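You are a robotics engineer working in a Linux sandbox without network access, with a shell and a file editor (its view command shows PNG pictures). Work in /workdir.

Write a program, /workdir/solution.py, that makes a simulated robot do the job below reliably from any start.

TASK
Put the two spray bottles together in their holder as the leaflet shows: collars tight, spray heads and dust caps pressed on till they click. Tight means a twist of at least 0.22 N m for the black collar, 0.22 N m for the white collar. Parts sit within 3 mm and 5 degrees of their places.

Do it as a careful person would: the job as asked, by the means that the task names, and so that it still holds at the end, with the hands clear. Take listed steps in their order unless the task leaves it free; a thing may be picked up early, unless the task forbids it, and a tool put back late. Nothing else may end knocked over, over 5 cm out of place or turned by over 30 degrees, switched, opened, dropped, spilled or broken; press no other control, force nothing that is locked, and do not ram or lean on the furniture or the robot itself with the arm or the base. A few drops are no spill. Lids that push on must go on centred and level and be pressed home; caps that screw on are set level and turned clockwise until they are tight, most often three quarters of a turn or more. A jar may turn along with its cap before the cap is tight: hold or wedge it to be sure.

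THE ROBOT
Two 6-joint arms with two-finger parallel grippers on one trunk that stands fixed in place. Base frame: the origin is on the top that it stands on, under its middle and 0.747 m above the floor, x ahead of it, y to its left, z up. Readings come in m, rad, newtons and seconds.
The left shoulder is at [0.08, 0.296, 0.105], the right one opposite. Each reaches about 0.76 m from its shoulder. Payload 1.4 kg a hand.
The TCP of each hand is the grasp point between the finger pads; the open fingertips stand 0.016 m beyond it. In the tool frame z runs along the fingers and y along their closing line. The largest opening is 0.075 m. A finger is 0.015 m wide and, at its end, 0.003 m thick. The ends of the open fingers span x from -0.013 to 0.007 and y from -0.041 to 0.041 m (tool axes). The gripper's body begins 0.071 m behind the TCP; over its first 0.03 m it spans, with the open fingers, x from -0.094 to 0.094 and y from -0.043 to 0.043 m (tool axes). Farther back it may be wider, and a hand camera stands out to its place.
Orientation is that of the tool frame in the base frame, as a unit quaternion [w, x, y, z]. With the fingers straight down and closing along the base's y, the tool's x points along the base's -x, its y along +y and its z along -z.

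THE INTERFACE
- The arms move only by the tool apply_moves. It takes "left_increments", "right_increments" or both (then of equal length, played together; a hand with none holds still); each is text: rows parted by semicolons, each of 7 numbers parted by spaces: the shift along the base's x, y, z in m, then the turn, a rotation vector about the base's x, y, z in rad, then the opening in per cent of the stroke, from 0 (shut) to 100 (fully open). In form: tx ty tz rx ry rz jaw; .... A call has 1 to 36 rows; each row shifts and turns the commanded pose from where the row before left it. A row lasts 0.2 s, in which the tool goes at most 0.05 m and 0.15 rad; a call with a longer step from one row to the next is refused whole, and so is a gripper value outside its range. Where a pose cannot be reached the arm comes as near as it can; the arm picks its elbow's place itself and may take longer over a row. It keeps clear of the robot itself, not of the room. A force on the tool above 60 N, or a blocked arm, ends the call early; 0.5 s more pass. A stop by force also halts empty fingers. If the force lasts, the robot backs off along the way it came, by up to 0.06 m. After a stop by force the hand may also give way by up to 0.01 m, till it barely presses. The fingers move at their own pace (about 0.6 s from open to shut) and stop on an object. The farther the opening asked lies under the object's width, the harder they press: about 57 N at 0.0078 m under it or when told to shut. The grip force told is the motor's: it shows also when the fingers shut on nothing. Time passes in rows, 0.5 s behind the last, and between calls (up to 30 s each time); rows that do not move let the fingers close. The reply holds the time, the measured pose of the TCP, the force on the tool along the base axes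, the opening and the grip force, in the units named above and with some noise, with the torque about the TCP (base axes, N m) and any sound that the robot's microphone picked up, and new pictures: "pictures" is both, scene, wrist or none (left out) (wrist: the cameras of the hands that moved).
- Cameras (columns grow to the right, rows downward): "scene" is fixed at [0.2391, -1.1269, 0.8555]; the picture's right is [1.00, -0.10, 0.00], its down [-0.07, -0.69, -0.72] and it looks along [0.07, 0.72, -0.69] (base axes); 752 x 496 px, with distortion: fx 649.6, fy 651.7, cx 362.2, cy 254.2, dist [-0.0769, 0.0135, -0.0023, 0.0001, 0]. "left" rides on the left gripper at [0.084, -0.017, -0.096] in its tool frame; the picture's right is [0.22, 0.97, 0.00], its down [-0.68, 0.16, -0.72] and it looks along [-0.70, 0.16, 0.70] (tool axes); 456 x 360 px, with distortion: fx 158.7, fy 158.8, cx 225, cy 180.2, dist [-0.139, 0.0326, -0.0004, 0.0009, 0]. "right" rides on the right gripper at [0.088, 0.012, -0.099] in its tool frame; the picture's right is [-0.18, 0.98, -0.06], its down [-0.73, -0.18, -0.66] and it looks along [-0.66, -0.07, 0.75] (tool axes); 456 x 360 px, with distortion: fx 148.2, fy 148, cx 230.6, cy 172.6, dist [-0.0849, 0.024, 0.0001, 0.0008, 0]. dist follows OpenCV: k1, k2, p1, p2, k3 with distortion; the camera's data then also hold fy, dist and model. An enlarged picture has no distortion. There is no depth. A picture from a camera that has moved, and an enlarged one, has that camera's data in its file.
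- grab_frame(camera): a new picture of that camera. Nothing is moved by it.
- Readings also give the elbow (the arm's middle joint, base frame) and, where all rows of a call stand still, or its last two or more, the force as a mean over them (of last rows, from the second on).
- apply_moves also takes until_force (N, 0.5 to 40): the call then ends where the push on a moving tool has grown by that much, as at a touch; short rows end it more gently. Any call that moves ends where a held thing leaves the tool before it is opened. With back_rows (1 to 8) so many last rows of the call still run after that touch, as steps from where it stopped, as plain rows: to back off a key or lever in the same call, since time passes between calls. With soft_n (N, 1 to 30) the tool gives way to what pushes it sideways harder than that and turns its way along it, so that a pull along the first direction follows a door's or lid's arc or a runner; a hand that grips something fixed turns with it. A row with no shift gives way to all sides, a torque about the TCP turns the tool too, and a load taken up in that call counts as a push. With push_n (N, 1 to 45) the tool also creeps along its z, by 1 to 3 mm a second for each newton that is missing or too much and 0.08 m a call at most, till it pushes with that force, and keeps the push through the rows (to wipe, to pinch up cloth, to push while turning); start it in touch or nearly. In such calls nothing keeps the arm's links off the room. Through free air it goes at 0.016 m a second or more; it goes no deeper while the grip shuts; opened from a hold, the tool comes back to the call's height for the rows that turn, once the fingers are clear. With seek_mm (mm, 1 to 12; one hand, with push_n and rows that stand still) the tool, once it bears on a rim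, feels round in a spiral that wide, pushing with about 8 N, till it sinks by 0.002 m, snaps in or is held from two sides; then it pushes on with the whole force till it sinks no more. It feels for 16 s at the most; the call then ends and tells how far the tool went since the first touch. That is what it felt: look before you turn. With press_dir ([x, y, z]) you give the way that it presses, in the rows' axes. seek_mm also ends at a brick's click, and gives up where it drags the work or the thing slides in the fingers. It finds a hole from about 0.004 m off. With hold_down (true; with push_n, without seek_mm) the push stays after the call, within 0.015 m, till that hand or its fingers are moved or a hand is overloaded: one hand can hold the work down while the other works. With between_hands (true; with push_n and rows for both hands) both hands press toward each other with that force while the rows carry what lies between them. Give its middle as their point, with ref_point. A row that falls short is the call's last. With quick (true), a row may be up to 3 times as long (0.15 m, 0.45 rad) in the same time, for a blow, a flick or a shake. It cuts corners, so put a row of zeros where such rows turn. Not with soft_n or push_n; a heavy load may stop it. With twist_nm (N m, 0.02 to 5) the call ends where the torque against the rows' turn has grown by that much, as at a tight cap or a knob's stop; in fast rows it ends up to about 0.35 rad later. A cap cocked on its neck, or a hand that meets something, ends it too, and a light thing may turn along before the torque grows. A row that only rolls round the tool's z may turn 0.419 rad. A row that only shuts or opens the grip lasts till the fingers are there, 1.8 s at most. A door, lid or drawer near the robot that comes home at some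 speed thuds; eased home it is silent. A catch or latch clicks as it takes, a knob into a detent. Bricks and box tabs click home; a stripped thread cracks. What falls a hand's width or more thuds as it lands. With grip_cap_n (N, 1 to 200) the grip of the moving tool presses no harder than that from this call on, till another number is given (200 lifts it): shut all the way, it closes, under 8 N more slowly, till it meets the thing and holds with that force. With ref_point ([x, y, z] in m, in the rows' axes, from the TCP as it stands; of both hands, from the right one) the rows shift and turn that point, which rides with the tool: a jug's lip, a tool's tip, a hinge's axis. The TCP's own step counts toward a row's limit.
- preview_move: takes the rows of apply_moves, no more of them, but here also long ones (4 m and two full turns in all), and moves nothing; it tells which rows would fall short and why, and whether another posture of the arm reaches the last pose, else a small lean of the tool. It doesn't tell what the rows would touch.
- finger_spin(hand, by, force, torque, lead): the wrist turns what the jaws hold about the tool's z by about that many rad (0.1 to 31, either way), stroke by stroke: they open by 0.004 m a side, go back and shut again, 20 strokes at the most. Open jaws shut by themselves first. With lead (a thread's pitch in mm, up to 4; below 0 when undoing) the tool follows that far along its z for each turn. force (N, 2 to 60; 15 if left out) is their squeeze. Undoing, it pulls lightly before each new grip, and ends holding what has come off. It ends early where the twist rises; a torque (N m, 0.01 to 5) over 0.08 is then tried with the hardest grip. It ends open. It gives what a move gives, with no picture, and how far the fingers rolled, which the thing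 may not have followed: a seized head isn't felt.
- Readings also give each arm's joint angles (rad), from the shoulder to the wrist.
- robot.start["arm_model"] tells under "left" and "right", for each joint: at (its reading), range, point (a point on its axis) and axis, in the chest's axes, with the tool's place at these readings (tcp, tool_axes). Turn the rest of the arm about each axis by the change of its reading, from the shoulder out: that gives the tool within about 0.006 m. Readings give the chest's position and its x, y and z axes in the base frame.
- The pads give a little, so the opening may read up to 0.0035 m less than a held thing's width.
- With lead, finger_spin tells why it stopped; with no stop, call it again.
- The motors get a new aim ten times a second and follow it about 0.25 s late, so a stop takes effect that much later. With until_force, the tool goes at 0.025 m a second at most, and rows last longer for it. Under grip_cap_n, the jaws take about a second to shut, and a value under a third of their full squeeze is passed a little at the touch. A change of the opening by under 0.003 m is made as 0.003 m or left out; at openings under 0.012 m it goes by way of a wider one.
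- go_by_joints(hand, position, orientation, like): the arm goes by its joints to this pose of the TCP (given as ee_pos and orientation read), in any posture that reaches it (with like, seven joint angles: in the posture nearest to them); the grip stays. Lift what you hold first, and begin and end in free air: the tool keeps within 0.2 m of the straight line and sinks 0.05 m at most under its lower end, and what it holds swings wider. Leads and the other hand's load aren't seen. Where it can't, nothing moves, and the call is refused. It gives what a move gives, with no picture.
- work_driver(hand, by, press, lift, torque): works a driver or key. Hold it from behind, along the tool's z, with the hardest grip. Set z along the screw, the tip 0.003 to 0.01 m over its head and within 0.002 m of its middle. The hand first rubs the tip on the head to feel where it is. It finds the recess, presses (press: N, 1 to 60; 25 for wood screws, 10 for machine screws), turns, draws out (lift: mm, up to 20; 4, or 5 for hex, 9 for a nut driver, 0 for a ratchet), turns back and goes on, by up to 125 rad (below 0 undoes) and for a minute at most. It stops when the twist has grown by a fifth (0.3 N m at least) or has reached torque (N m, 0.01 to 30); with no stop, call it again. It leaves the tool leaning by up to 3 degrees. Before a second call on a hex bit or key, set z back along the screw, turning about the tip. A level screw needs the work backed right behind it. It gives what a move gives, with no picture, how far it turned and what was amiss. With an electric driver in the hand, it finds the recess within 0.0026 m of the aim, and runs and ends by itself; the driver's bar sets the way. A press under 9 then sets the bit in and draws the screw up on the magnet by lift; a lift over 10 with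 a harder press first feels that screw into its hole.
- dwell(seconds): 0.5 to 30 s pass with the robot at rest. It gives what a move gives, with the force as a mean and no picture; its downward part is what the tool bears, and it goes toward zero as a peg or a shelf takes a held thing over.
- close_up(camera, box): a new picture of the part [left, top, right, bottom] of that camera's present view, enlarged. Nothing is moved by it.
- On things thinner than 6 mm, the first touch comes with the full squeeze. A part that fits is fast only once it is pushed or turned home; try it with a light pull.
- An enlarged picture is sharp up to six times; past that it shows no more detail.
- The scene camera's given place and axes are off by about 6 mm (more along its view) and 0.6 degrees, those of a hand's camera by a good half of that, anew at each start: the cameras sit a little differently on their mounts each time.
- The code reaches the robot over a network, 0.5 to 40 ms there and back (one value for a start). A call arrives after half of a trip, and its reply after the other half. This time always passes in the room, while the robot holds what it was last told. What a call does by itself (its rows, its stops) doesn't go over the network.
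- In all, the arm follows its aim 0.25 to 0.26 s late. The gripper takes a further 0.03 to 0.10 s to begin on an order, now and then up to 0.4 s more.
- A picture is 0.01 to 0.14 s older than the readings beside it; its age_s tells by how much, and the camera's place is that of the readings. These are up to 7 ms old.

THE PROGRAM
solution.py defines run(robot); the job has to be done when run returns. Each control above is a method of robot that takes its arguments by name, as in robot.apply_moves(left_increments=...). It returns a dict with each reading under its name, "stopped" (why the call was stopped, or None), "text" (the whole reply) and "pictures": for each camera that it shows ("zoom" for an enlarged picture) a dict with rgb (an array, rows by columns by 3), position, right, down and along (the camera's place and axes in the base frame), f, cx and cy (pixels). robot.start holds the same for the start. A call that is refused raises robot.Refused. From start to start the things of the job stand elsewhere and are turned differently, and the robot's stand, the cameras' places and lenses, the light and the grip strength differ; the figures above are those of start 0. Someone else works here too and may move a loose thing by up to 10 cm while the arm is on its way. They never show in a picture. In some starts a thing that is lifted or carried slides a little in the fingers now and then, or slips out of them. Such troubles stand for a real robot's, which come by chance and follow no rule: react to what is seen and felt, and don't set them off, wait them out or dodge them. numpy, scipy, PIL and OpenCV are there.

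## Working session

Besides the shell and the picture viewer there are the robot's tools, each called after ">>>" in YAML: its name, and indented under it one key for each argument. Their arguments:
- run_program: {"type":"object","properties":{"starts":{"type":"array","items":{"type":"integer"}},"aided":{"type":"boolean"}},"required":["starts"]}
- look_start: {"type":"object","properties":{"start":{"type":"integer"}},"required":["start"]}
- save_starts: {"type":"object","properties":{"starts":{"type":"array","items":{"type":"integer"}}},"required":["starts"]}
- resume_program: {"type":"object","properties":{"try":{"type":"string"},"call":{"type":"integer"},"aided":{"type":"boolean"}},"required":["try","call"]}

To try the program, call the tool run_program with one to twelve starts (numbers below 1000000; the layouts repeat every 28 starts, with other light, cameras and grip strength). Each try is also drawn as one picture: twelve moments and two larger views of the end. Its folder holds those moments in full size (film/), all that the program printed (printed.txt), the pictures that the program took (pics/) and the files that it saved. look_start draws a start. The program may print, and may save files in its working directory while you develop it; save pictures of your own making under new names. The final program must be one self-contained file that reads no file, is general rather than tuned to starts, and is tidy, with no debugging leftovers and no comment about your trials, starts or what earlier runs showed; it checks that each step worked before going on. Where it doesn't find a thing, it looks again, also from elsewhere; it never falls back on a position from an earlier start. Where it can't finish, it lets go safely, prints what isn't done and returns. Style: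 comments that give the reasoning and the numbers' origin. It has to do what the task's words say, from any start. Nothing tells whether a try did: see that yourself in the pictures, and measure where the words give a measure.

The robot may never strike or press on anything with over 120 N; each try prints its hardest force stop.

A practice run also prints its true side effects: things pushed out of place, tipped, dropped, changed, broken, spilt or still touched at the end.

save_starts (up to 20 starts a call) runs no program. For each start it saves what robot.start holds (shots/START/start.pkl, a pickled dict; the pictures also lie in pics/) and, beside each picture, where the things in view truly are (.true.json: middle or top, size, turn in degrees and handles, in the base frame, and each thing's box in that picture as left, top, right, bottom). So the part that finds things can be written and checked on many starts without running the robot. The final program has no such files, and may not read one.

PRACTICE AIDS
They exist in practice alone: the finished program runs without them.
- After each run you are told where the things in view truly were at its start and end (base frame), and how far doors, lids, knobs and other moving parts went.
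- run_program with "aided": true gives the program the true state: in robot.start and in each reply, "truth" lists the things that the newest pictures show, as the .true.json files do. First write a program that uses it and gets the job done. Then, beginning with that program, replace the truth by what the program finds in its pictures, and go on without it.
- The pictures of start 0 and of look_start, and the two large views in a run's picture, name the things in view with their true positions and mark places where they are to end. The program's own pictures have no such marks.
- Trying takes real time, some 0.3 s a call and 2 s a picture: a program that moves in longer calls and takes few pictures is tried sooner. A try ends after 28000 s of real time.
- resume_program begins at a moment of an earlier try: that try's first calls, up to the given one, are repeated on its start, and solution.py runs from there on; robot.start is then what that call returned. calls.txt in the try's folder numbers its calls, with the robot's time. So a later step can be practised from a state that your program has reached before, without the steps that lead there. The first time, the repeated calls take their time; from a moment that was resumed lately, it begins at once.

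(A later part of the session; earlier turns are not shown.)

```bash
cd /workdir && cat src/75_finding.py src/82_search.py
```

```text
# ---------------------------------------------------------------------------------------------
# Finding things in a picture.
# ---------------------------------------------------------------------------------------------

CELL = 0.0025    # m to a cell of a top view; a hand camera resolves about this from 0.4 m
GREY = 0.34      # the table's colour channels differ by less than this in their logarithms, whatever the cast


def around(centre, reach):
    return centre + box_corners(*[(-reach, reach)] * 3)


def surround(shape, place, border):
    """Points round a shape at that place, for framing a close-up."""
    return carry(place, shape.corners + border * unit(shape.corners - shape.middle))


def open_view(picture, blockers=()):
    """Per pixel, 1 where neither the robot nor one of the blockers hides the table's plane."""
    pixels = np.dstack(np.meshgrid(*[np.arange(1, n, 3) for n in picture.size])).astype(float)
    rays = picture.rays(pixels).reshape(-1, 3)
    points = rays * (picture.eye[2, 3] / np.maximum(-rays @ picture.eye[2, :3], 0.1))[:, None]
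    seen = picture.sees(points, blockers).reshape(pixels.shape[:2]).astype(np.float32)
    return cv2.resize(seen, tuple(int(n) for n in picture.size))


def looked_up(picture, image, points):
    """The image's values at points in the table frame. Its last channel tells which of them count."""
    local = carry(inverse(picture.eye), points.reshape(-1, 3))
    pixels = picture.project(local)
    values = sample(image, pixels)
    counts = picture.holds(pixels) & (local[:, 2] > 0.4 * norm(local)) & (values[:, -1] > 0.99)
    return values[:, :-1].reshape(points.shape[:-1] + (-1,)), counts.reshape(points.shape[:-1])


def top_view(picture, height, blockers, centre, reach):
    """The picture laid on the level plane at that height: its points, their log colours, and which are seen."""
    span = np.arange(-reach, reach, CELL)
    points = np.dstack([*np.meshgrid(centre[0] + span, centre[1] + span), np.full((len(span),) * 2, height)])
    return (points, *looked_up(picture, np.dstack([np.log(picture.smooth + 8), open_view(picture, blockers)]), points))


def peaks(response, apart, least):
    """Cells at which the response is the highest within so many metres, the highest first."""
    cells = np.argwhere((response == ndimage.maximum_filter(response, 2 * round(apart / CELL) + 1)) & (response > least))
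    return [tuple(cell) for cell in sorted(cells, key=lambda cell: -response[tuple(cell)])]


def wooden_spots(picture, height, blockers, centre, reach):
    """Places that are orange while the table round them is not."""
    points, colours, seen = top_view(picture, height, blockers, centre, reach)
    orange = np.minimum(colours[..., 0] - colours[..., 2], 3 * (colours[..., 1] - colours[..., 2]))
    orange = np.where(seen, np.minimum(orange, 0.7), 0.1).astype(np.float32)
    around = [np.roll(orange, np.round(0.115 / CELL * heading(k * math.pi / 6)[:2]).astype(int), (0, 1)) for k in range(12)]
    response = cv2.GaussianBlur(orange - np.percentile(around, 70, axis=0), (0, 0), 0.025 / CELL)
    return [points[cell] for cell in peaks(response, 0.04, 0.1)[:4]]


def blobs(picture, blockers, centre, reach):
    """Places that stand out from the grey table round them, with their sizes (m)."""
    points, colours, seen = top_view(picture, 0.01, blockers, centre, reach)
    seen &= norm(points - picture.eye[:3, 3]) < 2 * picture.eye[2, 3]    # flatter than 30 degrees shows too little
    if seen.sum() < 500:
        return []
    near = cv2.blur(np.dstack([colours * seen[..., None], seen]).astype(np.float32), (41, 41))
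    filled = np.where(seen[..., None], colours, near[..., :3] / np.maximum(near[..., 3:], 1e-3))
    table = cv2.medianBlur(np.clip((filled - 2) * 70, 0, 255).astype(np.uint8), 45).astype(np.float32) / 70 + 2
    grey = np.ptp(table, axis=2) < GREY
    # Shadows darken the table a little, so being lighter than it counts for more than being darker.
    unlike = np.maximum(1.5 * (filled - table), table - filled).max(2)
    unlike = cv2.GaussianBlur(unlike / (1 + unlike) * seen * grey, (0, 0), 1.2)
    found = []
    for cell in peaks(unlike, 0.012, 0.12):
        window = tuple(slice(max(n - 50, 0), n + 51) for n in cell)
        patches = ndimage.label(unlike[window] > 0.65 * unlike[cell])[0]
        patch = patches == patches[tuple(np.minimum(cell, 50))]
        spots = points[window][patch]
        size = np.ptp(spots, axis=0).max()
        border = ndimage.binary_dilation(patch, iterations=5)
        if unlike[window][patch].max() <= unlike[cell] and 0.007 < size < 0.2 and grey[window][border].mean() > 0.7:
            found.append((spots.mean(0), size))
    return found


def resting_poses(shape, spot, face, lean=0.0):
    """Poses in which a turned part rests with its middle over the spot: "up", "down" or on its "side"."""
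    if face == "side":
        turns = about(2, np.arange(16) * math.pi / 8) @ about(1, math.pi / 2 - shape.lean - lean)
    else:
        turns = about(1, [0 if face == "up" else math.pi])
    r, z = shape.profile.T
    height = (r * abs(turns[0, 2, 0]) - (z - shape.middle[2]) * turns[0, 2, 2]).max()
    return pose(turns, [spot[0], spot[1], height]) @ upright(-shape.middle)


def tone(picture, shape, place, blockers, on_table=True):
    """The log ratio of a thing's colour to that of its ground; None if that should be the grey table but is not."""
    T = inverse(picture.eye) @ place
    pixels = picture.project(surround(shape, T, 0.012))
    grid = np.dstack(np.meshgrid(*np.linspace(pixels.min(0), pixels.max(0), 70).T)).reshape(-1, 2)
    rays, away = picture.rays(grid), norm(carry(T, shape.corners))
    within = [hidden(rays * 2 * away.max(), np.zeros(3), [moved_hull(h, T, grow * MM) for h in shape.hulls]) for grow in (-1, 3, 9)]
    seen, colours = picture.sees(rays * away.min(), blockers), np.log(sample(picture.smooth, grid) + 4)
    inner, outer = colours[within[0] & seen], colours[within[2] & ~within[1] & seen]
    ground = outer[np.ptp(outer, axis=1) < GREY] if on_table else outer
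    if min(len(inner), len(ground)) < 10 or len(ground) < 0.4 * len(outer):
        return None
    return np.percentile(inner, 25, axis=0) - np.median(ground, 0)    # its darker side, as glare makes even black look light


def kit_number(kind, ratio):
    """0 for the tone of the amber bottle or its dark parts, 1 for the blue bottle or its light ones, else None."""
    if ratio is None:
        return None
    light, warm = ratio.mean(), ratio[0] - ratio[2]
    if kind == "bottle":
        return None if light > 0 or abs(warm) < 0.22 else int(warm < 0)
    # Black is under a quarter as bright as the table and the grey cap under half. White in shade is half as bright.
    dark_below, light_above = (-0.5, -0.15) if kind == "cap" else (-1.05, -0.9)
    return None if abs(warm) > 0.35 or dark_below < light < light_above else int(light > dark_below)


def blue_end(pictures):
    """Which end of the holder (-1 or 1 along its x) has the blue label; 0 if the pictures do not show it.

    pictures: pairs of a picture and the pose in it of the holder at its usual size.
    """
    blueness = {}
    for end in (-1, 1):
        for side in (-1, 1):
            patch = np.array([[x * end, 30.8 * side, z] for x in range(4, 62, 2) for z in (13, 16, 19)]) * MM
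            views = []
            for picture, T in pictures:
                points = carry(T, patch)
                if -unit(points[0]) @ T[:3, 1] * side > 0.15:
                    colours = np.log(sample(picture.smooth, picture.project(points)) + 4)
                    views.append(np.where(picture.sees(points), colours[:, 2] - colours[:, 0], -1))
            # The second best view counts, so that something blue before the holder does not mislead.
            blueness[end, side] = np.sort(np.sort(views, 0)[-2])[-4] if len(views) > 1 else -1
    best = max(blueness, key=blueness.get)
    return best[0] if blueness[best] > 0.1 else 0


def find_leaflet(pictures, random):
    """The leaflet's pose, its scale, and the evidence for them. It is bright and full of print."""
    maps = []
    for picture in pictures:
        white = picture.smooth.min(2)
        paper = cv2.morphologyEx(white, cv2.MORPH_CLOSE, np.ones((17, 17), np.uint8))
        ink = cv2.blur(np.minimum((paper - white) / (0.25 * paper + 15), 1) * (paper > 0.4 * np.percentile(paper, 97)), (15, 15))
        maps.append(np.dstack([np.log(paper + 10), np.minimum(ink / 0.3, 1), open_view(picture)]))
    # Points on the printed face as (along, up), each from 0 to 1, and points on its rim.
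    face = np.array([(u, v) for u in np.linspace(0.07, 0.93, 7) for v in np.linspace(0.12, 0.92, 5)])
    shares = np.linspace(0.08, 0.92, 6)
    rim = np.array([(u, v) for u in shares for v in (0, 1)] + [(u, v) for v in shares for u in (0, 1)])
    inward = ((rim == 0) * 1.0 - (rim == 1)) * [1, 1.4]

    def rate(tries, astride):
        u, v = np.vstack([face, rim + astride * inward, rim - astride * inward]).T
        spots = np.column_stack([(u - 0.5) * Leaflet.WIDTH, v * Leaflet.LEAN, v * Leaflet.HEIGHT])
        points = carry(upright(tries[:, :3] * [1, 1, 0], tries[:, 2]), spots * tries[:, 3, None, None])
        normal = unit(np.cross(points[:, len(face) - 1] - points[:, 0], points[:, 1] - points[:, 0]))
        total = np.zeros(len(tries))
        for picture, image in zip(pictures, maps):
            values, seen = looked_up(picture, image, points)
            inner, outer = np.split(values[:, len(face):], 2, 1)
            step = (np.tanh((inner[..., 0] - outer[..., 0]) / 0.3) + inner[..., 1] - outer[..., 1]) * seen[:, -len(rim):]
            printed = (2 * values[:, :len(face), 1] - 1) * seen[:, :len(face)]
            facing = (normal * unit(picture.eye[:3, 3] - points.mean(1))).sum(1)
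            total += np.clip(4 * facing - 1, 0, 1) * (printed.mean(1) + step.mean(1))
        return total

    tries = random.uniform([-0.2, -0.8, -math.pi, 0.92], [0.9, 0.8, math.pi, 1.08], (8000, 4))
    for astride in np.geomspace(0.12, 0.015, 9):
        rates = rate(tries, astride)
        best = tries[np.argsort(-rates)[:40]]
        tries = np.repeat(best, 20, 0) + random.normal(size=(800, 4)) * astride * [0.25, 0.25, 1.2, 0.4]
        tries[:, 3] = np.clip(tries[:, 3], 0.9, 1.1)
    x, y, yaw, scale = np.median(best[:15], axis=0)
    return upright([x, y, 0], yaw), scale, rate(np.array([[x, y, yaw, scale]]), 0.06)[0]


# ---------------------------------------------------------------------------------------------
# The search for the loose parts.
# ---------------------------------------------------------------------------------------------

# What goes together, and in which order, by the leaflet.
KITS = [("amber bottle", "black pump", "black collar", "black head", "grey cap"),
        ("blue bottle", "white pump", "white collar", "white head", "clear cap")]
SOCKET = np.array([32.7, 0, 8]) * MM    # its floor, from the holder's middle on the table
RACK_HOLE = 29 * MM                     # from the rack's middle
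USUAL_FACES = {"bottle": ["up"], "pump": [], "collar": ["up"], "head": ["up"], "cap": ["side"]}
ALL_FACES = {"bottle": ["up", "side"], "pump": ["side"], "collar": ["up", "down", "side"],
             "head": ["up", "down", "side"], "cap": ["side", "up", "down"]}
LEAST_SCORE = {"bottle": 0.38, "pump": 0.4, "collar": 0.5, "head": 0.5, "cap": 0.4, "rack": 0.55}


class Kit(dict):
    """The five parts of one spray bottle, by kind."""

    socket = None    # where the bottle's bottom belongs
    turned = 0.0     # how far the collar has been screwed on (rad)


class Search(Survey):
    def take_stock(self):
        self.kits = [Kit({name.split()[1]: self.add(name) for name in names}) for names in KITS]
        self.rack, self.mistakes, self.on_table = self.add("rack"), [], []
        self.missing = [self.rack] + [part for kit in self.kits for part in kit.values()]
        # The blue label is on the right as one faces the leaflet; that decides if no picture shows the labels.
        end = blue_end(self.holder_pictures) or np.sign(carry(inverse(self.holder.pose), self.leaflet.middle)[1])
        for kit, side in zip(self.kits, (-end, end)):
            kit.socket = carry(self.holder.pose, SOCKET * [side, 1, 1] * self.scale)
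        for thing in self.missing:
            thing.last_seen = self.holder.middle
        with suppress(Trouble):    # what is not found now is sought again when its turn comes
            self.search(list(self.missing), self.holder.middle, 0.25, USUAL_FACES)

    def found(self, thing, place):
        for kit in self.kits:
            for part in kit.values():
                if part.pose is not None and norm(part.middle - carry(place, thing.shape.middle)) < 0.008:
                    self.lose(part)    # two things cannot be in one place; the later sighting counts
        thing.pose = place
        self.missing.remove(thing)
        self.room.widen(thing.middle, 0.06)
        self.on_table.append(thing.middle)
        trace("found", thing.name, thing.middle * 1e3, place[:3, 2], tru(thing.name))

    def lose(self, thing):
        """Strike a thing off the map, with the pumps in it if it is the rack."""
        lost = [part for part in self.room.placed() if part is thing or thing is self.rack and self.in_rack(part)]
        for part in lost:
            part.last_seen, part.pose = part.middle, None
        self.missing += lost

    def in_rack(self, part):
        return part.kind == "pump" and self.rack.pose is not None and norm(part.middle - self.rack.middle) < 0.045

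    def identify(self, picture, spot, size, faces):
        """If the close-up of a spot shows one of the missing parts, note it."""
        blockers, readings = self.room.blockers(picture), []
        for kind in sorted({part.kind for part in self.missing} & set(faces)):
            shape = self.shapes[kind]
            for face in faces[kind]:
                reach = 0.012 + 0.3 * size + 0.2 * (shape.top - shape.bottom)
                fit = fit_resting(picture, shape, resting_poses(shape, spot, face), blockers, reach, 0.003, 2)
                if not fit or fit.score < LEAST_SCORE[kind] or fit.share < 0.75 or abs(fit.x[2]) > 0.008:
                    continue
                number = kit_number(kind, tone(picture, shape, fit.pose, blockers))
                refuted = sum(k == kind and norm(p - fit.pose[:3, 3]) < 0.015 for k, p in self.mistakes) > 1
                if number is not None and not refuted:
                    # A small outline may suit a piece of a larger thing, so length counts as well.
                    readings.append(((fit.score - 0.25) * (len(fit.support) * shape.spacing) ** 0.4, self.kits[number][kind], fit))
        if readings:
            _, part, fit = max(readings, key=lambda reading: reading[0])
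            trace("is " + part.name, fit)
            if part in self.missing:
                self.found(part, fit.pose)

    def spot_rack(self, arm, picture):
        shape = self.rack.shape
        for spot in wooden_spots(picture, 0.05, self.room.blockers(picture, grow=0.004), self.holder.middle, 0.55):
            close = arm.look(around(spot, 0.065))
            blockers = self.room.blockers(picture)
            fit = close and fit_resting(close, shape, upright(spot * [1, 1, 0], np.arange(18) * math.pi / 18), blockers, 0.05, 0.003)
            if fit and fit.score > LEAST_SCORE["rack"] and fit.share > 0.55:
                ratio = tone(close, shape, fit.pose, blockers)
                if ratio is not None and ratio[0] - ratio[2] > 0.25:
                    return self.found(self.rack, fit.pose)

    def spot_pumps(self, arm):
        shape = self.shapes["pump"]
        for end in (-1, 1):
            hole = carry(self.rack.pose, [end * RACK_HOLE * self.scale, 0, self.rack.shape.top])
            if all(norm(thing.pose[:3, 3] - hole) > 0.02 for thing in self.room.placed()):
                close = arm.look(around(hole, 0.03))
                fit = close and fit_resting(close, shape, [upright(hole)], self.room.blockers(close), 0.006)
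                trace("pump", fit)
                if fit and fit.score > LEAST_SCORE["pump"] and len(fit.support) > 100:
                    ratio = tone(close, self.shapes["turret"], fit.pose, [], on_table=False)
                    pump = ratio is not None and self.kits[int(ratio.mean() > -0.8)]["pump"]
                    if pump in self.missing:
                        self.found(pump, fit.pose)

    def examine(self, arm, faces, centre):
        """Look for the missing things from where the arm's camera is."""
        picture = arm.glance()
        if self.rack in self.missing:
            self.spot_rack(arm, picture)
        if self.rack.pose is not None and any(part.kind == "pump" for part in self.missing):
            self.spot_pumps(arm)
        spots = blobs(picture, self.room.blockers(picture, grow=0.002), self.holder.middle, 0.65)
        trace_spots(picture, spots, self.room.blockers(picture, grow=0.002))
        for spot, size in sorted(spots, key=lambda blob: norm(blob[0] - centre) - 5 * blob[1]):
            covered = not picture.sees(carry(inverse(picture.eye), [spot]), self.room.blockers(picture))[0]
            if not covered and any(faces.get(part.kind) for part in self.missing):
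                self.identify(arm.look(around(spot, 0.025 + 0.35 * size)), spot, size, faces)
        return picture

    def search(self, wanted, centre, spread, faces):
        """Look over the table, from the centre outward and again from elsewhere, until the wanted things are found."""
        arm, room = self.worker, self.room
        span = np.arange(-0.75, 0.76, 0.025)
        cells = np.array([[x, y, 0.01] for x in span for y in span if math.hypot(x, y) < 0.75]) + arm.links.foot
        cells = cells[(carry(inverse(self.leaflet.pose), cells)[:, 1] < 0.2) & (cells[:, 0] > -0.12)]    # the table's extent at most
        cells = cells[room.gaps(cells, room.arms) > 0.005]
        chance = 1 / (1 + (norm(cells - centre) / spread) ** 4)

        def in_sight(picture, eye):
            picture.eye, local = eye, carry(inverse(eye), cells)
            return picture.sees(local, room.blockers(picture, grow=0.004)) & (norm(local) < min(0.5, 1.6 * eye[2, 3]))

        arm.whole.masks, room.unseen = arm.masks(), TALLEST_PART
        for number in range(18):
            if not any(thing in self.missing for thing in wanted):
                break
            targets = self.random.choice(cells, 6, p=chance / chance.sum())
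            q, eyes = (np.concatenate(c) for c in zip(*[[v[:12] for v in arm.viewpoints(t, 0.24, 0.42)] for t in targets]))
            arm.try_travel(q[np.argsort([-in_sight(arm.whole, eye).astype(float) @ chance for eye in eyes])])
            picture = self.examine(arm, faces if number < 6 else ALL_FACES, centre)
            colours = np.log(sample(picture.smooth, picture.project(carry(inverse(picture.eye), cells))) + 8)
            chance *= np.where(in_sight(picture, picture.eye), np.where(np.ptp(colours, axis=1) < GREY, 0.35, 0.1), 1)
            trace("scan", number, [thing.name for thing in self.missing])
        room.unseen = 0.0
        lost = [thing.name for thing in wanted if thing in self.missing]
        if lost:
            raise Trouble("not found: " + ", ".join(lost))
```

```bash
cd /workdir && cat src/84_grasping.py src/85_handling.py
```

```text
# ---------------------------------------------------------------------------------------------
# Choosing grasps. The parts are round, so the tool may stand at any bearing about their axis, but
# its tilt to that axis stays as it was picked. Where no one grasp suits both a part's resting
# place and its seat, the part is set down in between, and the other arm may take it on from there.
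# ---------------------------------------------------------------------------------------------

# height: where on its axis a part is held. floor: how low on it the fingertips may come. width: its
# thickness there. squeeze: N. lift: how far above its seat it is clear of what it goes into or over.
Hold = namedtuple("Hold", "height floor width squeeze lift")
HOLDS = {"bottle": Hold(0.048, 0.030, 0.0436, 35, 0.026), "pump": Hold(0.0098, 0.0028, 0.0118, 20, 0.089),
         "collar": Hold(0.0072, 0.0, 0.0276, 25, 0.032), "head": Hold(0.0083, 0.0, 0.0144, 20, 0.013),
         "cap": Hold(0.019, 0.005, 0.0249, 20, 0.033)}
Grasp = namedtuple("Grasp", "tool width cost")    # tool: its pose in the part's frame
Pick = namedtuple("Pick", "arm grasp turned opening goal")
FINGERTIP = 0.016    # beyond the TCP
PADS = upright([0, 0, 0.009])    # where they touch a part, in the tool frame
BEARINGS = np.arange(0, 360, 10) * DEG
SPINS = upright([0, 0, 0], BEARINGS)
HOP_COST = 1.0       # for each pick
FAR_ARM_COST = 3.0   # for the arm that stands farther from the holder


def grasps_of(part, scale):
    """All grasps of a part, as one Grasp of arrays. Deep ones from straight above, across the axis, cost least."""
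    hold, shape, found = HOLDS[part.kind], part.shape, []
    for past, cost in ((0.008, 0), (0.0055, 0.15), (0.0035, 0.6)):    # how far the fingertips reach past the axis
        for tilt in np.arange(-175, 181, 5) * DEG:
            R, height = about(1, -tilt) @ FINGERS_DOWN, hold.height + 0.0022 * math.cos(tilt)
            if height - past * math.cos(tilt) - 0.0065 * abs(math.sin(tilt)) > hold.floor:    # the tips are 13 mm wide
                found.append((pose(R, UP * height - R[:, 2] * (FINGERTIP - past)), hold.width, cost + 0.5 * abs(tilt)))
        if is_small(part):
            for R in about(0, [math.pi / 2, -math.pi / 2]) @ FINGERS_DOWN:    # end to end, only to shift it
                found.append((pose(R, shape.middle - R[:, 2] * (FINGERTIP - past)), shape.top / scale, cost + 1.5))
    return Grasp(*(np.array(column) for column in zip(*found)))


def lies(place):
    return bool(abs(place[2, 2]) < 0.7)


def is_small(part):
    return part.kind in ("collar", "head", "cap")


def drawn_back(arm, T, distance):
    """Tool poses moved away from the work, half along the fingers and half upward.

    Far out the tool also tips outward a little, since the arm may have no length to spare.
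    """
    outward = (T[..., :3, 3] - arm.links.foot) * [1, 1, 0]
    tip = np.cross(unit(outward), UP) * (1.5 * distance * (norm(outward) > 0.3))[..., None]
    return pose(rot(tip) @ T[..., :3, :3], T[..., :3, 3] + distance * unit(UP - T[..., :3, 2]))


class Grasping(Search):
    held = None     # the part in the worker's hand
    grip = None     # its pose in the tool frame
    width = None    # its thickness between the pads

    def standoff(self, part):
        """From how far the fingers come at a part, so that they start clear of it."""
        height = (inverse(self.grip) @ PADS)[2, 3] if part is self.held else HOLDS[part.kind].height
        return part.shape.top - height + 0.022

    def awkwardness(self, arm, part, tools, opening, lift, care):
        """A cost for each tool pose and the way to and from it; infinite where the arm cannot do that.

        lift: how far the tool must be able to go straight up. care: 1 for the full margins.
        """
        # The fingers come from above, and a part on the table leaves no room for one finger much below the other.
        cost = np.where((np.abs(tools[:, 2, 1]) < 0.55) & (tools[:, 2, 2] < 0.05), 8 * tools[:, 2, 1] ** 2, np.inf)
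        ignore = [part] + [self.worker] * (arm is not self.worker)    # the worker would make room first
        for station in range(3 if lift else 2):
            left = np.flatnonzero(np.isfinite(cost))
            if not len(left):
                break
            T = tools[left]
            q = arm.calibration.joints([T, drawn_back(arm, T, self.standoff(part)), shifted(T, UP * lift)][station])
            slack = arm.slack(q)
            cost[left] += np.where(slack > 0.04 * care, np.maximum(0.25 - slack, 0), np.inf)
            left, q = left[slack > 0.04 * care], q[slack > 0.04 * care]
            gaps = arm.ball_gaps(q, opening, ignore=ignore)
            gaps[:, FINGERTIPS] += 0.0025    # they have to come close to what the part rests on
            strain = 0.04 * np.abs(q[:, 5]) + 0.15 * (q[:, 4] - math.pi / 2) ** 2 + 12 * norm(np.maximum(0.015 - gaps, 0))
            cost[left] += np.where(gaps.min(-1) > 0.004 * care, strain, np.inf)
        return cost

    def options(self, arm, part, grasps, place, play=0.011, lift=0.0, twist=0, care=1.0, spins=SPINS):
        """For each grasp of a part at that place: the least cost, and the place as turned about its axis for it.

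        play: by how much the jaws are wider than the part. twist: by how many steps of bearing the tool
        must be able to turn clockwise from there.
        """
        turned = place @ spins
        tools, cost = turned @ grasps.tool[:, None], np.zeros((len(grasps.tool), len(spins)))
        for width in np.unique(grasps.width):
            rows = grasps.width == width
            cost[rows] = self.awkwardness(arm, part, tools[rows].reshape(-1, 4, 4), width + play, lift, care).reshape(-1, len(spins))
        cost = np.mean([np.roll(cost, step, 1) for step in range(twist + 1)], 0)
        return cost.min(1), turned[cost.argmin(1)]

    def ways_to_pick(self, arm, part, grasps):
        """For each grasp: its cost, the part's pose once the jaws have shut, and their play before."""
        centre, lift = carry(part.pose, UP * HOLDS[part.kind].height), HOLDS[part.kind].lift * self.sunk(part)
        # Where room is short the jaws open less, or meet a small lying part askew: it swivels as they close.
        skews = np.array([0, 0] + [-10, 10, -20, 20] * (lies(part.pose) and is_small(part))) * DEG
        plays = np.append(0.012, 0.006 + 0.02 * np.abs(skews[1:]))
        places = upright(centre, skews) @ shifted(part.pose, -centre)
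        costs, turned = (np.array(c) for c in zip(*[self.options(arm, part, grasps, place, play, lift)
                                                    for place, play in zip(places, plays)]))
        costs[1:] += 0.5 + 4 * np.abs(skews[1:, None])
        best = costs.argmin(0)
        return costs.min(0), turned[best, np.arange(len(best))], plays[best]

    def sunk(self, part):
        """Whether a part stands in or over something, so that it has to come off straight up."""
        return not lies(part.pose) and part.pose[2, 2] > 0 and part.pose[2, 3] > 0.005

    def free_places(self, part, count, lean):
        """Poses in which the part could be let go, leaning by up to that much, from which it drops onto a face."""
        # Between things that stand on the table there is table.
        corners = np.array(self.on_table + [self.holder.middle] + [arm.links.foot for arm in self.room.arms] * 2) * [1, 1, 0]
        spots = self.random.dirichlet(np.full(len(corners), 0.15), 600) @ corners
        gaps = self.room.gaps(spots + UP * 0.005, [part, *self.room.arms])
        spots = spots[np.argsort(-np.minimum(gaps, 0.07), kind="stable")[:count]]
        faces = ALL_FACES[part.kind][:2] + ["side"]
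        return [self.random.choice(resting_poses(part.shape, spot, faces[n % len(faces)], self.random.uniform(-0.7, 1) * lean))
                for n, spot in enumerate(spots)]

    def plan(self, part, seat, twist=0):
        """The next pick on a part's way to its seat. Its goal is a place to set it down, or None for the seat.

        Returns None if the fingers cannot get round the part where it is.
        """
        grasps, arms, places = grasps_of(part, self.scale), self.arms_by_distance(self.holder.middle), []
        picks = [self.ways_to_pick(arm, part, grasps) for arm in arms]
        if not np.isfinite([pick[0] for pick in picks]).any():
            return None
        # By place (where it is, its seat, then free places), arm and grasp.
        costs = [[pick[0] for pick in picks],
                 [self.options(arm, part, grasps, seat, lift=HOLDS[part.kind].lift, twist=twist)[0] for arm in arms]]
        extra = HOP_COST + grasps.cost + [[0], [FAR_ARM_COST]]
        for more, lean, good_enough in ((0, 0, 4), (18, 0, 7), (24, 0, np.inf), (48, 0.4, np.inf)):
            for place in self.free_places(part, more, lean):
                places.append(place)
                costs.append([self.options(arm, part, grasps, place, care=1.2, spins=SPINS[::3])[0] for arm in arms])
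            table = np.array(costs)
            hops = np.array([(row + table + extra).min((1, 2)) for row in table])
            onward = np.where(np.arange(len(hops)) == 1, 0, np.inf)
            for _ in range(3):
                onward = np.minimum(onward, (hops + onward).min(1))
            goal = (hops[0] + onward).argmin()
            if (hops[0] + onward)[goal] < good_enough:
                who, how = np.unravel_index((table[0] + table[goal] + extra).argmin(), extra.shape)
                grasp = Grasp(*(column[how] for column in grasps))
                trace("plan " + part.name, arms[who].side, "goal", goal, "tilt %.0f" % (math.atan2(grasp.tool[0, 2], -grasp.tool[2, 2]) / DEG), "w", grasp.width,
                      "costs", np.array([table[0, who, how], table[goal, who, how], grasp.cost, onward[goal]]), "play", picks[who][2][how])
                return Pick(arms[who], grasp, inverse(part.pose) @ picks[who][1][how], grasp.width + picks[who][2][how],
                            None if goal == 1 else places[goal - 2])
        raise Trouble(f"no grasp takes the {part.name} to its place")


# ---------------------------------------------------------------------------------------------
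# Picking parts up and setting them down.
# ---------------------------------------------------------------------------------------------

class Handling(Grasping):
    @property
    def held_pose(self):
        return self.worker.tool @ self.grip

    def load(self):
        balls = self.held.shape.balls()
        return [np.column_stack([carry(self.grip, balls[:, :3]), balls[:, 3]])]

    def sighting(self, part, guesses, reach, height):
        """A close-up of a resting part and its fit from each guess; None for one that the picture does not bear out."""
        points = surround(part.shape, part.pose, reach + 0.004)
        picture = self.worker.look(points[points[:, 2] > part.pose[2, 3] - 0.04 - reach])    # not a pump's hidden tube
        if picture is None:
            return None, [None] * len(guesses)
        blockers = self.room.blockers(picture, [part])
        if self.held:
            blockers += [moved_hull(h, inverse(picture.eye) @ self.held_pose) for h in self.held.shape.hulls]
        fits = [fit_resting(picture, part.shape, [guess], blockers, reach, height) for guess in guesses]
        trace("see " + part.name, *[x for fit in fits if fit for x in (fit, fit.x * 1e3)], fits[0] and fits[0].pose[:3, 3] * 1e3)
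        return picture, [fit if fit and fit.score > LEAST_SCORE[part.kind] - 0.05 and len(fit.support) > 50
                         and abs(fit.x[2]) < 0.003 + 2 * height else None for fit in fits]

    def measure(self, part, reach, height=0.001):
        """Place a resting part anew, within reach of where it is thought to be; False if it is not there."""
        _, (fit,) = self.sighting(part, [part.pose], reach, height)
        if fit:
            part.pose = fit.pose
        return bool(fit)

    def come_close(self, part, side):
        """Bring the camera near a part, as much as may be on that side of it."""
        arm, target = self.worker, carry(part.pose, UP * HOLDS[part.kind].height)
        q, eyes = arm.viewpoints(target, 0.14 if is_small(part) else 0.18, 0.28, 0.025)
        away = eyes[:, :3, 3] - target
        merit = unit(away) @ unit(side + UP) - 4 * norm(away) - 0.1 * norm(q - arm.joints) + 9 * self.room.in_sight(part, target, eyes)
        arm.try_travel(q[np.argsort(-merit)])

    def inspect(self, part):
        """Make sure from close by that a loose part is what and where it seems, and which end of it is which."""
        lead = 0.0
        flip = pose(about(0, math.pi), 2 * part.shape.middle)
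        for side in np.outer([1, -1], part.pose[:3, 2]) if lies(part.pose) else [-UP]:
            self.come_close(part, side)
            guesses = [part.pose, part.pose @ flip] if is_small(part) else [part.pose]
            picture, fits = self.sighting(part, guesses, 0.007 if self.sunk(part) else 0.014, 0.002)
            best = best_fit(filter(None, fits))
            if best is None:
                return False
            part.pose = best.pose if best is fits[0] else best.pose @ flip
            scores = [fit.score if fit else LEAST_SCORE[part.kind] - 0.1 for fit in fits]
            lead += scores[0] - scores[-1]
            if not self.sunk(part):
                number = kit_number(part.kind, tone(picture, part.shape, part.pose, self.room.blockers(picture, [part])))
                if number is not None and self.kits[number][part.kind] is not part:
                    return False
        trace("lead", lead)
        if lead < 0:
            part.pose = part.pose @ flip
        return True

    def track_down(self, part):
        """Have a fresh, close sighting of a loose part. If it is no longer where it was, search from there."""
        for _ in range(4):
            place = part.last_seen if part.pose is None else part.middle
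            self.employ(next(arm for arm in self.arms_by_distance(place) if len(arm.calibration.hand_views) >= 6))
            if part.pose is None:
                self.worker.rise(0.14)
                self.search([part], place, 0.09, ALL_FACES)
            if self.inspect(part):
                return
            self.mistakes.append((part.kind, part.pose[:3, 3]))
            self.lose(self.rack if self.in_rack(part) else part)
        raise Trouble(f"the {part.name} is not found")

    def grips_it(self):
        return -0.0039 < self.worker.opening - self.width < 0.0015    # the pads give by up to 3.5 mm

    def measure_held(self):
        """Fit the held part in the hand camera's picture, for it may have slid or turned between the pads."""
        arm, part = self.worker, self.held
        if not self.grips_it():
            raise Trouble(f"the fingers are not on the {part.name}")
        picture = arm.look(surround(part.shape, self.held_pose, 0.012))
        to_camera, blockers = inverse(arm.calibration.mount), self.room.blockers(picture, [part])
        from_pads = inverse(PADS) @ self.grip

        def place(x):
            return [to_camera @ nudged(PADS, x) @ from_pads]

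        def fitted(spread, start):
            return Fit([(picture, part.shape, blockers)], place, spread, start, (12, 8, 4, 2.5))

        guesses = [place([0, 0, 0, 0, tilt, 0])[0] for tilt in np.linspace(-0.3, 0.3, 21)]
        starts = [between(PADS, arm.calibration.mount @ T @ inverse(from_pads))
                  for _, T in likely_places(picture, part.shape, guesses, blockers, 0.01)]
        slid = best_fit(fitted([0.005, 0.001, 0.005, 0.02, 0.2, 0.02], start) for start in [None] + starts)
        # One camera tells distance poorly, so if the part has hardly moved, what was known of it still counts.
        fit = slid if norm(slid.x[:3]) > 0.002 else fitted([0.0006, 0.001, 0.0006, 0.01, 0.04, 0.01], slid.x)
        trace("held " + part.name, fit, fit.x * 1e3, "w", arm.opening * 1e3)
        if fit.score < LEAST_SCORE[part.kind] - 0.12:
            raise Trouble(f"the {part.name} is not seen in the hand")
        self.grip = nudged(PADS, fit.x) @ from_pads

    def seize(self, part, pick):
        """Shut the fingers on a part, looking twice on the way: someone may have moved it."""
        self.employ(pick.arm)
        arm, grasp = self.worker, pick.turned @ pick.grasp.tool
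        arm.asked_opening = pick.opening + pick.grasp.width * (self.scale - 1)
        arm.travel(arm.calibration.joints(drawn_back(arm, part.pose @ grasp, self.standoff(part))))
        for reach, distance in ((0.008, 0.6 * self.standoff(part)), (0.004, 0)):
            if not self.measure(part, reach):
                raise Trouble(f"the {part.name} is not where it was")
            arm.settle(drawn_back(arm, part.pose @ grasp, distance), 0.0007 + 0.02 * distance)
        self.grip = inverse(arm.tool) @ part.pose @ pick.turned
        self.grip[1, 3] = inverse(pick.grasp.tool)[1, 3]    # the jaws centre it
        self.held, self.width, part.pose = part, pick.grasp.width * self.scale, None
        arm.grip(0, grip_cap_n=HOLDS[part.kind].squeeze)
        try:
            self.measure_held()
        except Trouble:
            self.release()
            raise

    def pick_up(self, part, pick):
        sunk = self.sunk(part)
        self.seize(part, pick)
        arm = self.worker
        arm.pursue(shifted(arm.tool, UP * HOLDS[part.kind].lift) if sunk else drawn_back(arm, arm.tool, self.standoff(part)))

    def bring(self, places, lift, twist=0):
        """Carry the held part to lift above the handiest of the places. Returns that place, turned to suit the arm."""
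        arm, grasp = self.worker, Grasp(inverse(self.grip)[None], np.array([self.width]), 0)
        choices = [self.options(arm, self.held, grasp, place, 0.008, lift, twist, care=0.3) for place in places]
        (cost,), (place,) = min(choices, key=lambda choice: choice[0][0])
        if not np.isfinite(cost):
            raise Trouble(f"the {self.held.name} cannot be set down as it is held")
        arm.travel(arm.calibration.joints(shifted(place, UP * lift) @ grasp.tool[0]), self.load(), 0.15)
        return place

    def release(self):
        arm, part = self.worker, self.held
        part.pose, self.held = self.held_pose, None
        arm.relax()
        arm.grip(arm.opening + 0.009)
        arm.pursue(drawn_back(arm, arm.tool, self.standoff(part)))

    def set_down(self, places):
        part, place = self.held, self.bring(places, 0.012)
        with suppress(Trouble):
            self.measure_held()
        self.worker.descend(place @ inverse(self.grip), 0.012)
        self.release()
        part.pose = place

    def draw_out(self, part):
        """With the shut fingertips behind it, draw a part to where the fingers can get round it."""
        arm, count = self.worker, 6000
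        centre, height = part.middle * [1, 1, 0], min(1.2 * part.middle[2], 0.014)
        ways, behind = heading(self.random.uniform(0, 2 * math.pi, count)), self.random.uniform(0.012, 0.045, (count, 1))
        bearing = math.atan2(*(centre - arm.links.foot)[1::-1])
        turns = arm.links.tool(self.random.uniform([bearing - 0.4, 0, 1.4, 0.6, 1.1, -2], [bearing + 0.4, 0, 3.1, 0.6, 2, 2], (count, 6)))
        starts = pose(turns[:, :3, :3], centre + UP * height - ways * behind) @ upright(-UP * FINGERTIP)
        ends = shifted(starts, ways * (behind + 0.045))
        stations = [shifted(starts, UP * 0.025), starts, ends, shifted(ends, UP * 0.025 - ways * 0.006)]
        room = np.min([self.room.gaps(centre + UP * 0.005 + ways * far, [part, arm]) for far in (0.02, 0.04, 0.06)], 0)
        cost = (np.abs(norm(centre + ways * 0.06 - arm.links.foot) - 0.33) - np.minimum(room, 0.04) + behind[:, 0]
                + 0.03 * turns[:, 2, 2] + 0.02 * np.abs((turns[:, :3, 0] * ways).sum(1)))
        left = np.flatnonzero(room > part.shape.radius)
        for number, T in enumerate(stations):
            q = arm.calibration.joints(T[left])
            left, q = left[arm.slack(q) > 0.04], q[arm.slack(q) > 0.04]
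            left = left[arm.ball_gaps(q, 0.002, ignore=[part] * (number > 1)).min(-1) > 0.003]
        if not len(left):
            raise Trouble(f"the fingers cannot get at the {part.name}")
        above, start, end, clear = (T[left[cost[left].argmin()]] for T in stations)
        trace("draw", len(left), start, end[:3, 3])
        arm.asked_opening = 0.002
        arm.travel(arm.calibration.joints(above))
        arm.settle(above, 0.001)
        for T in (start, start, shifted(start, (end - start)[:3, 3] / 2), end, clear):
            arm.pursue(T, 0.03)
        self.lose(part)

    def fetch(self, part, seat, twist=0):
        """Get a part into a hand in such a way that it can go to its seat."""
        for _ in range(6):
            self.track_down(part)
            pick = self.plan(part, seat, twist)
            if pick is None:
                self.draw_out(part)
                continue
            self.pick_up(part, pick)
            if pick.goal is None:
                return
            self.set_down([pick.goal])
        raise Trouble(f"no grasp takes the {part.name} to its place")
```

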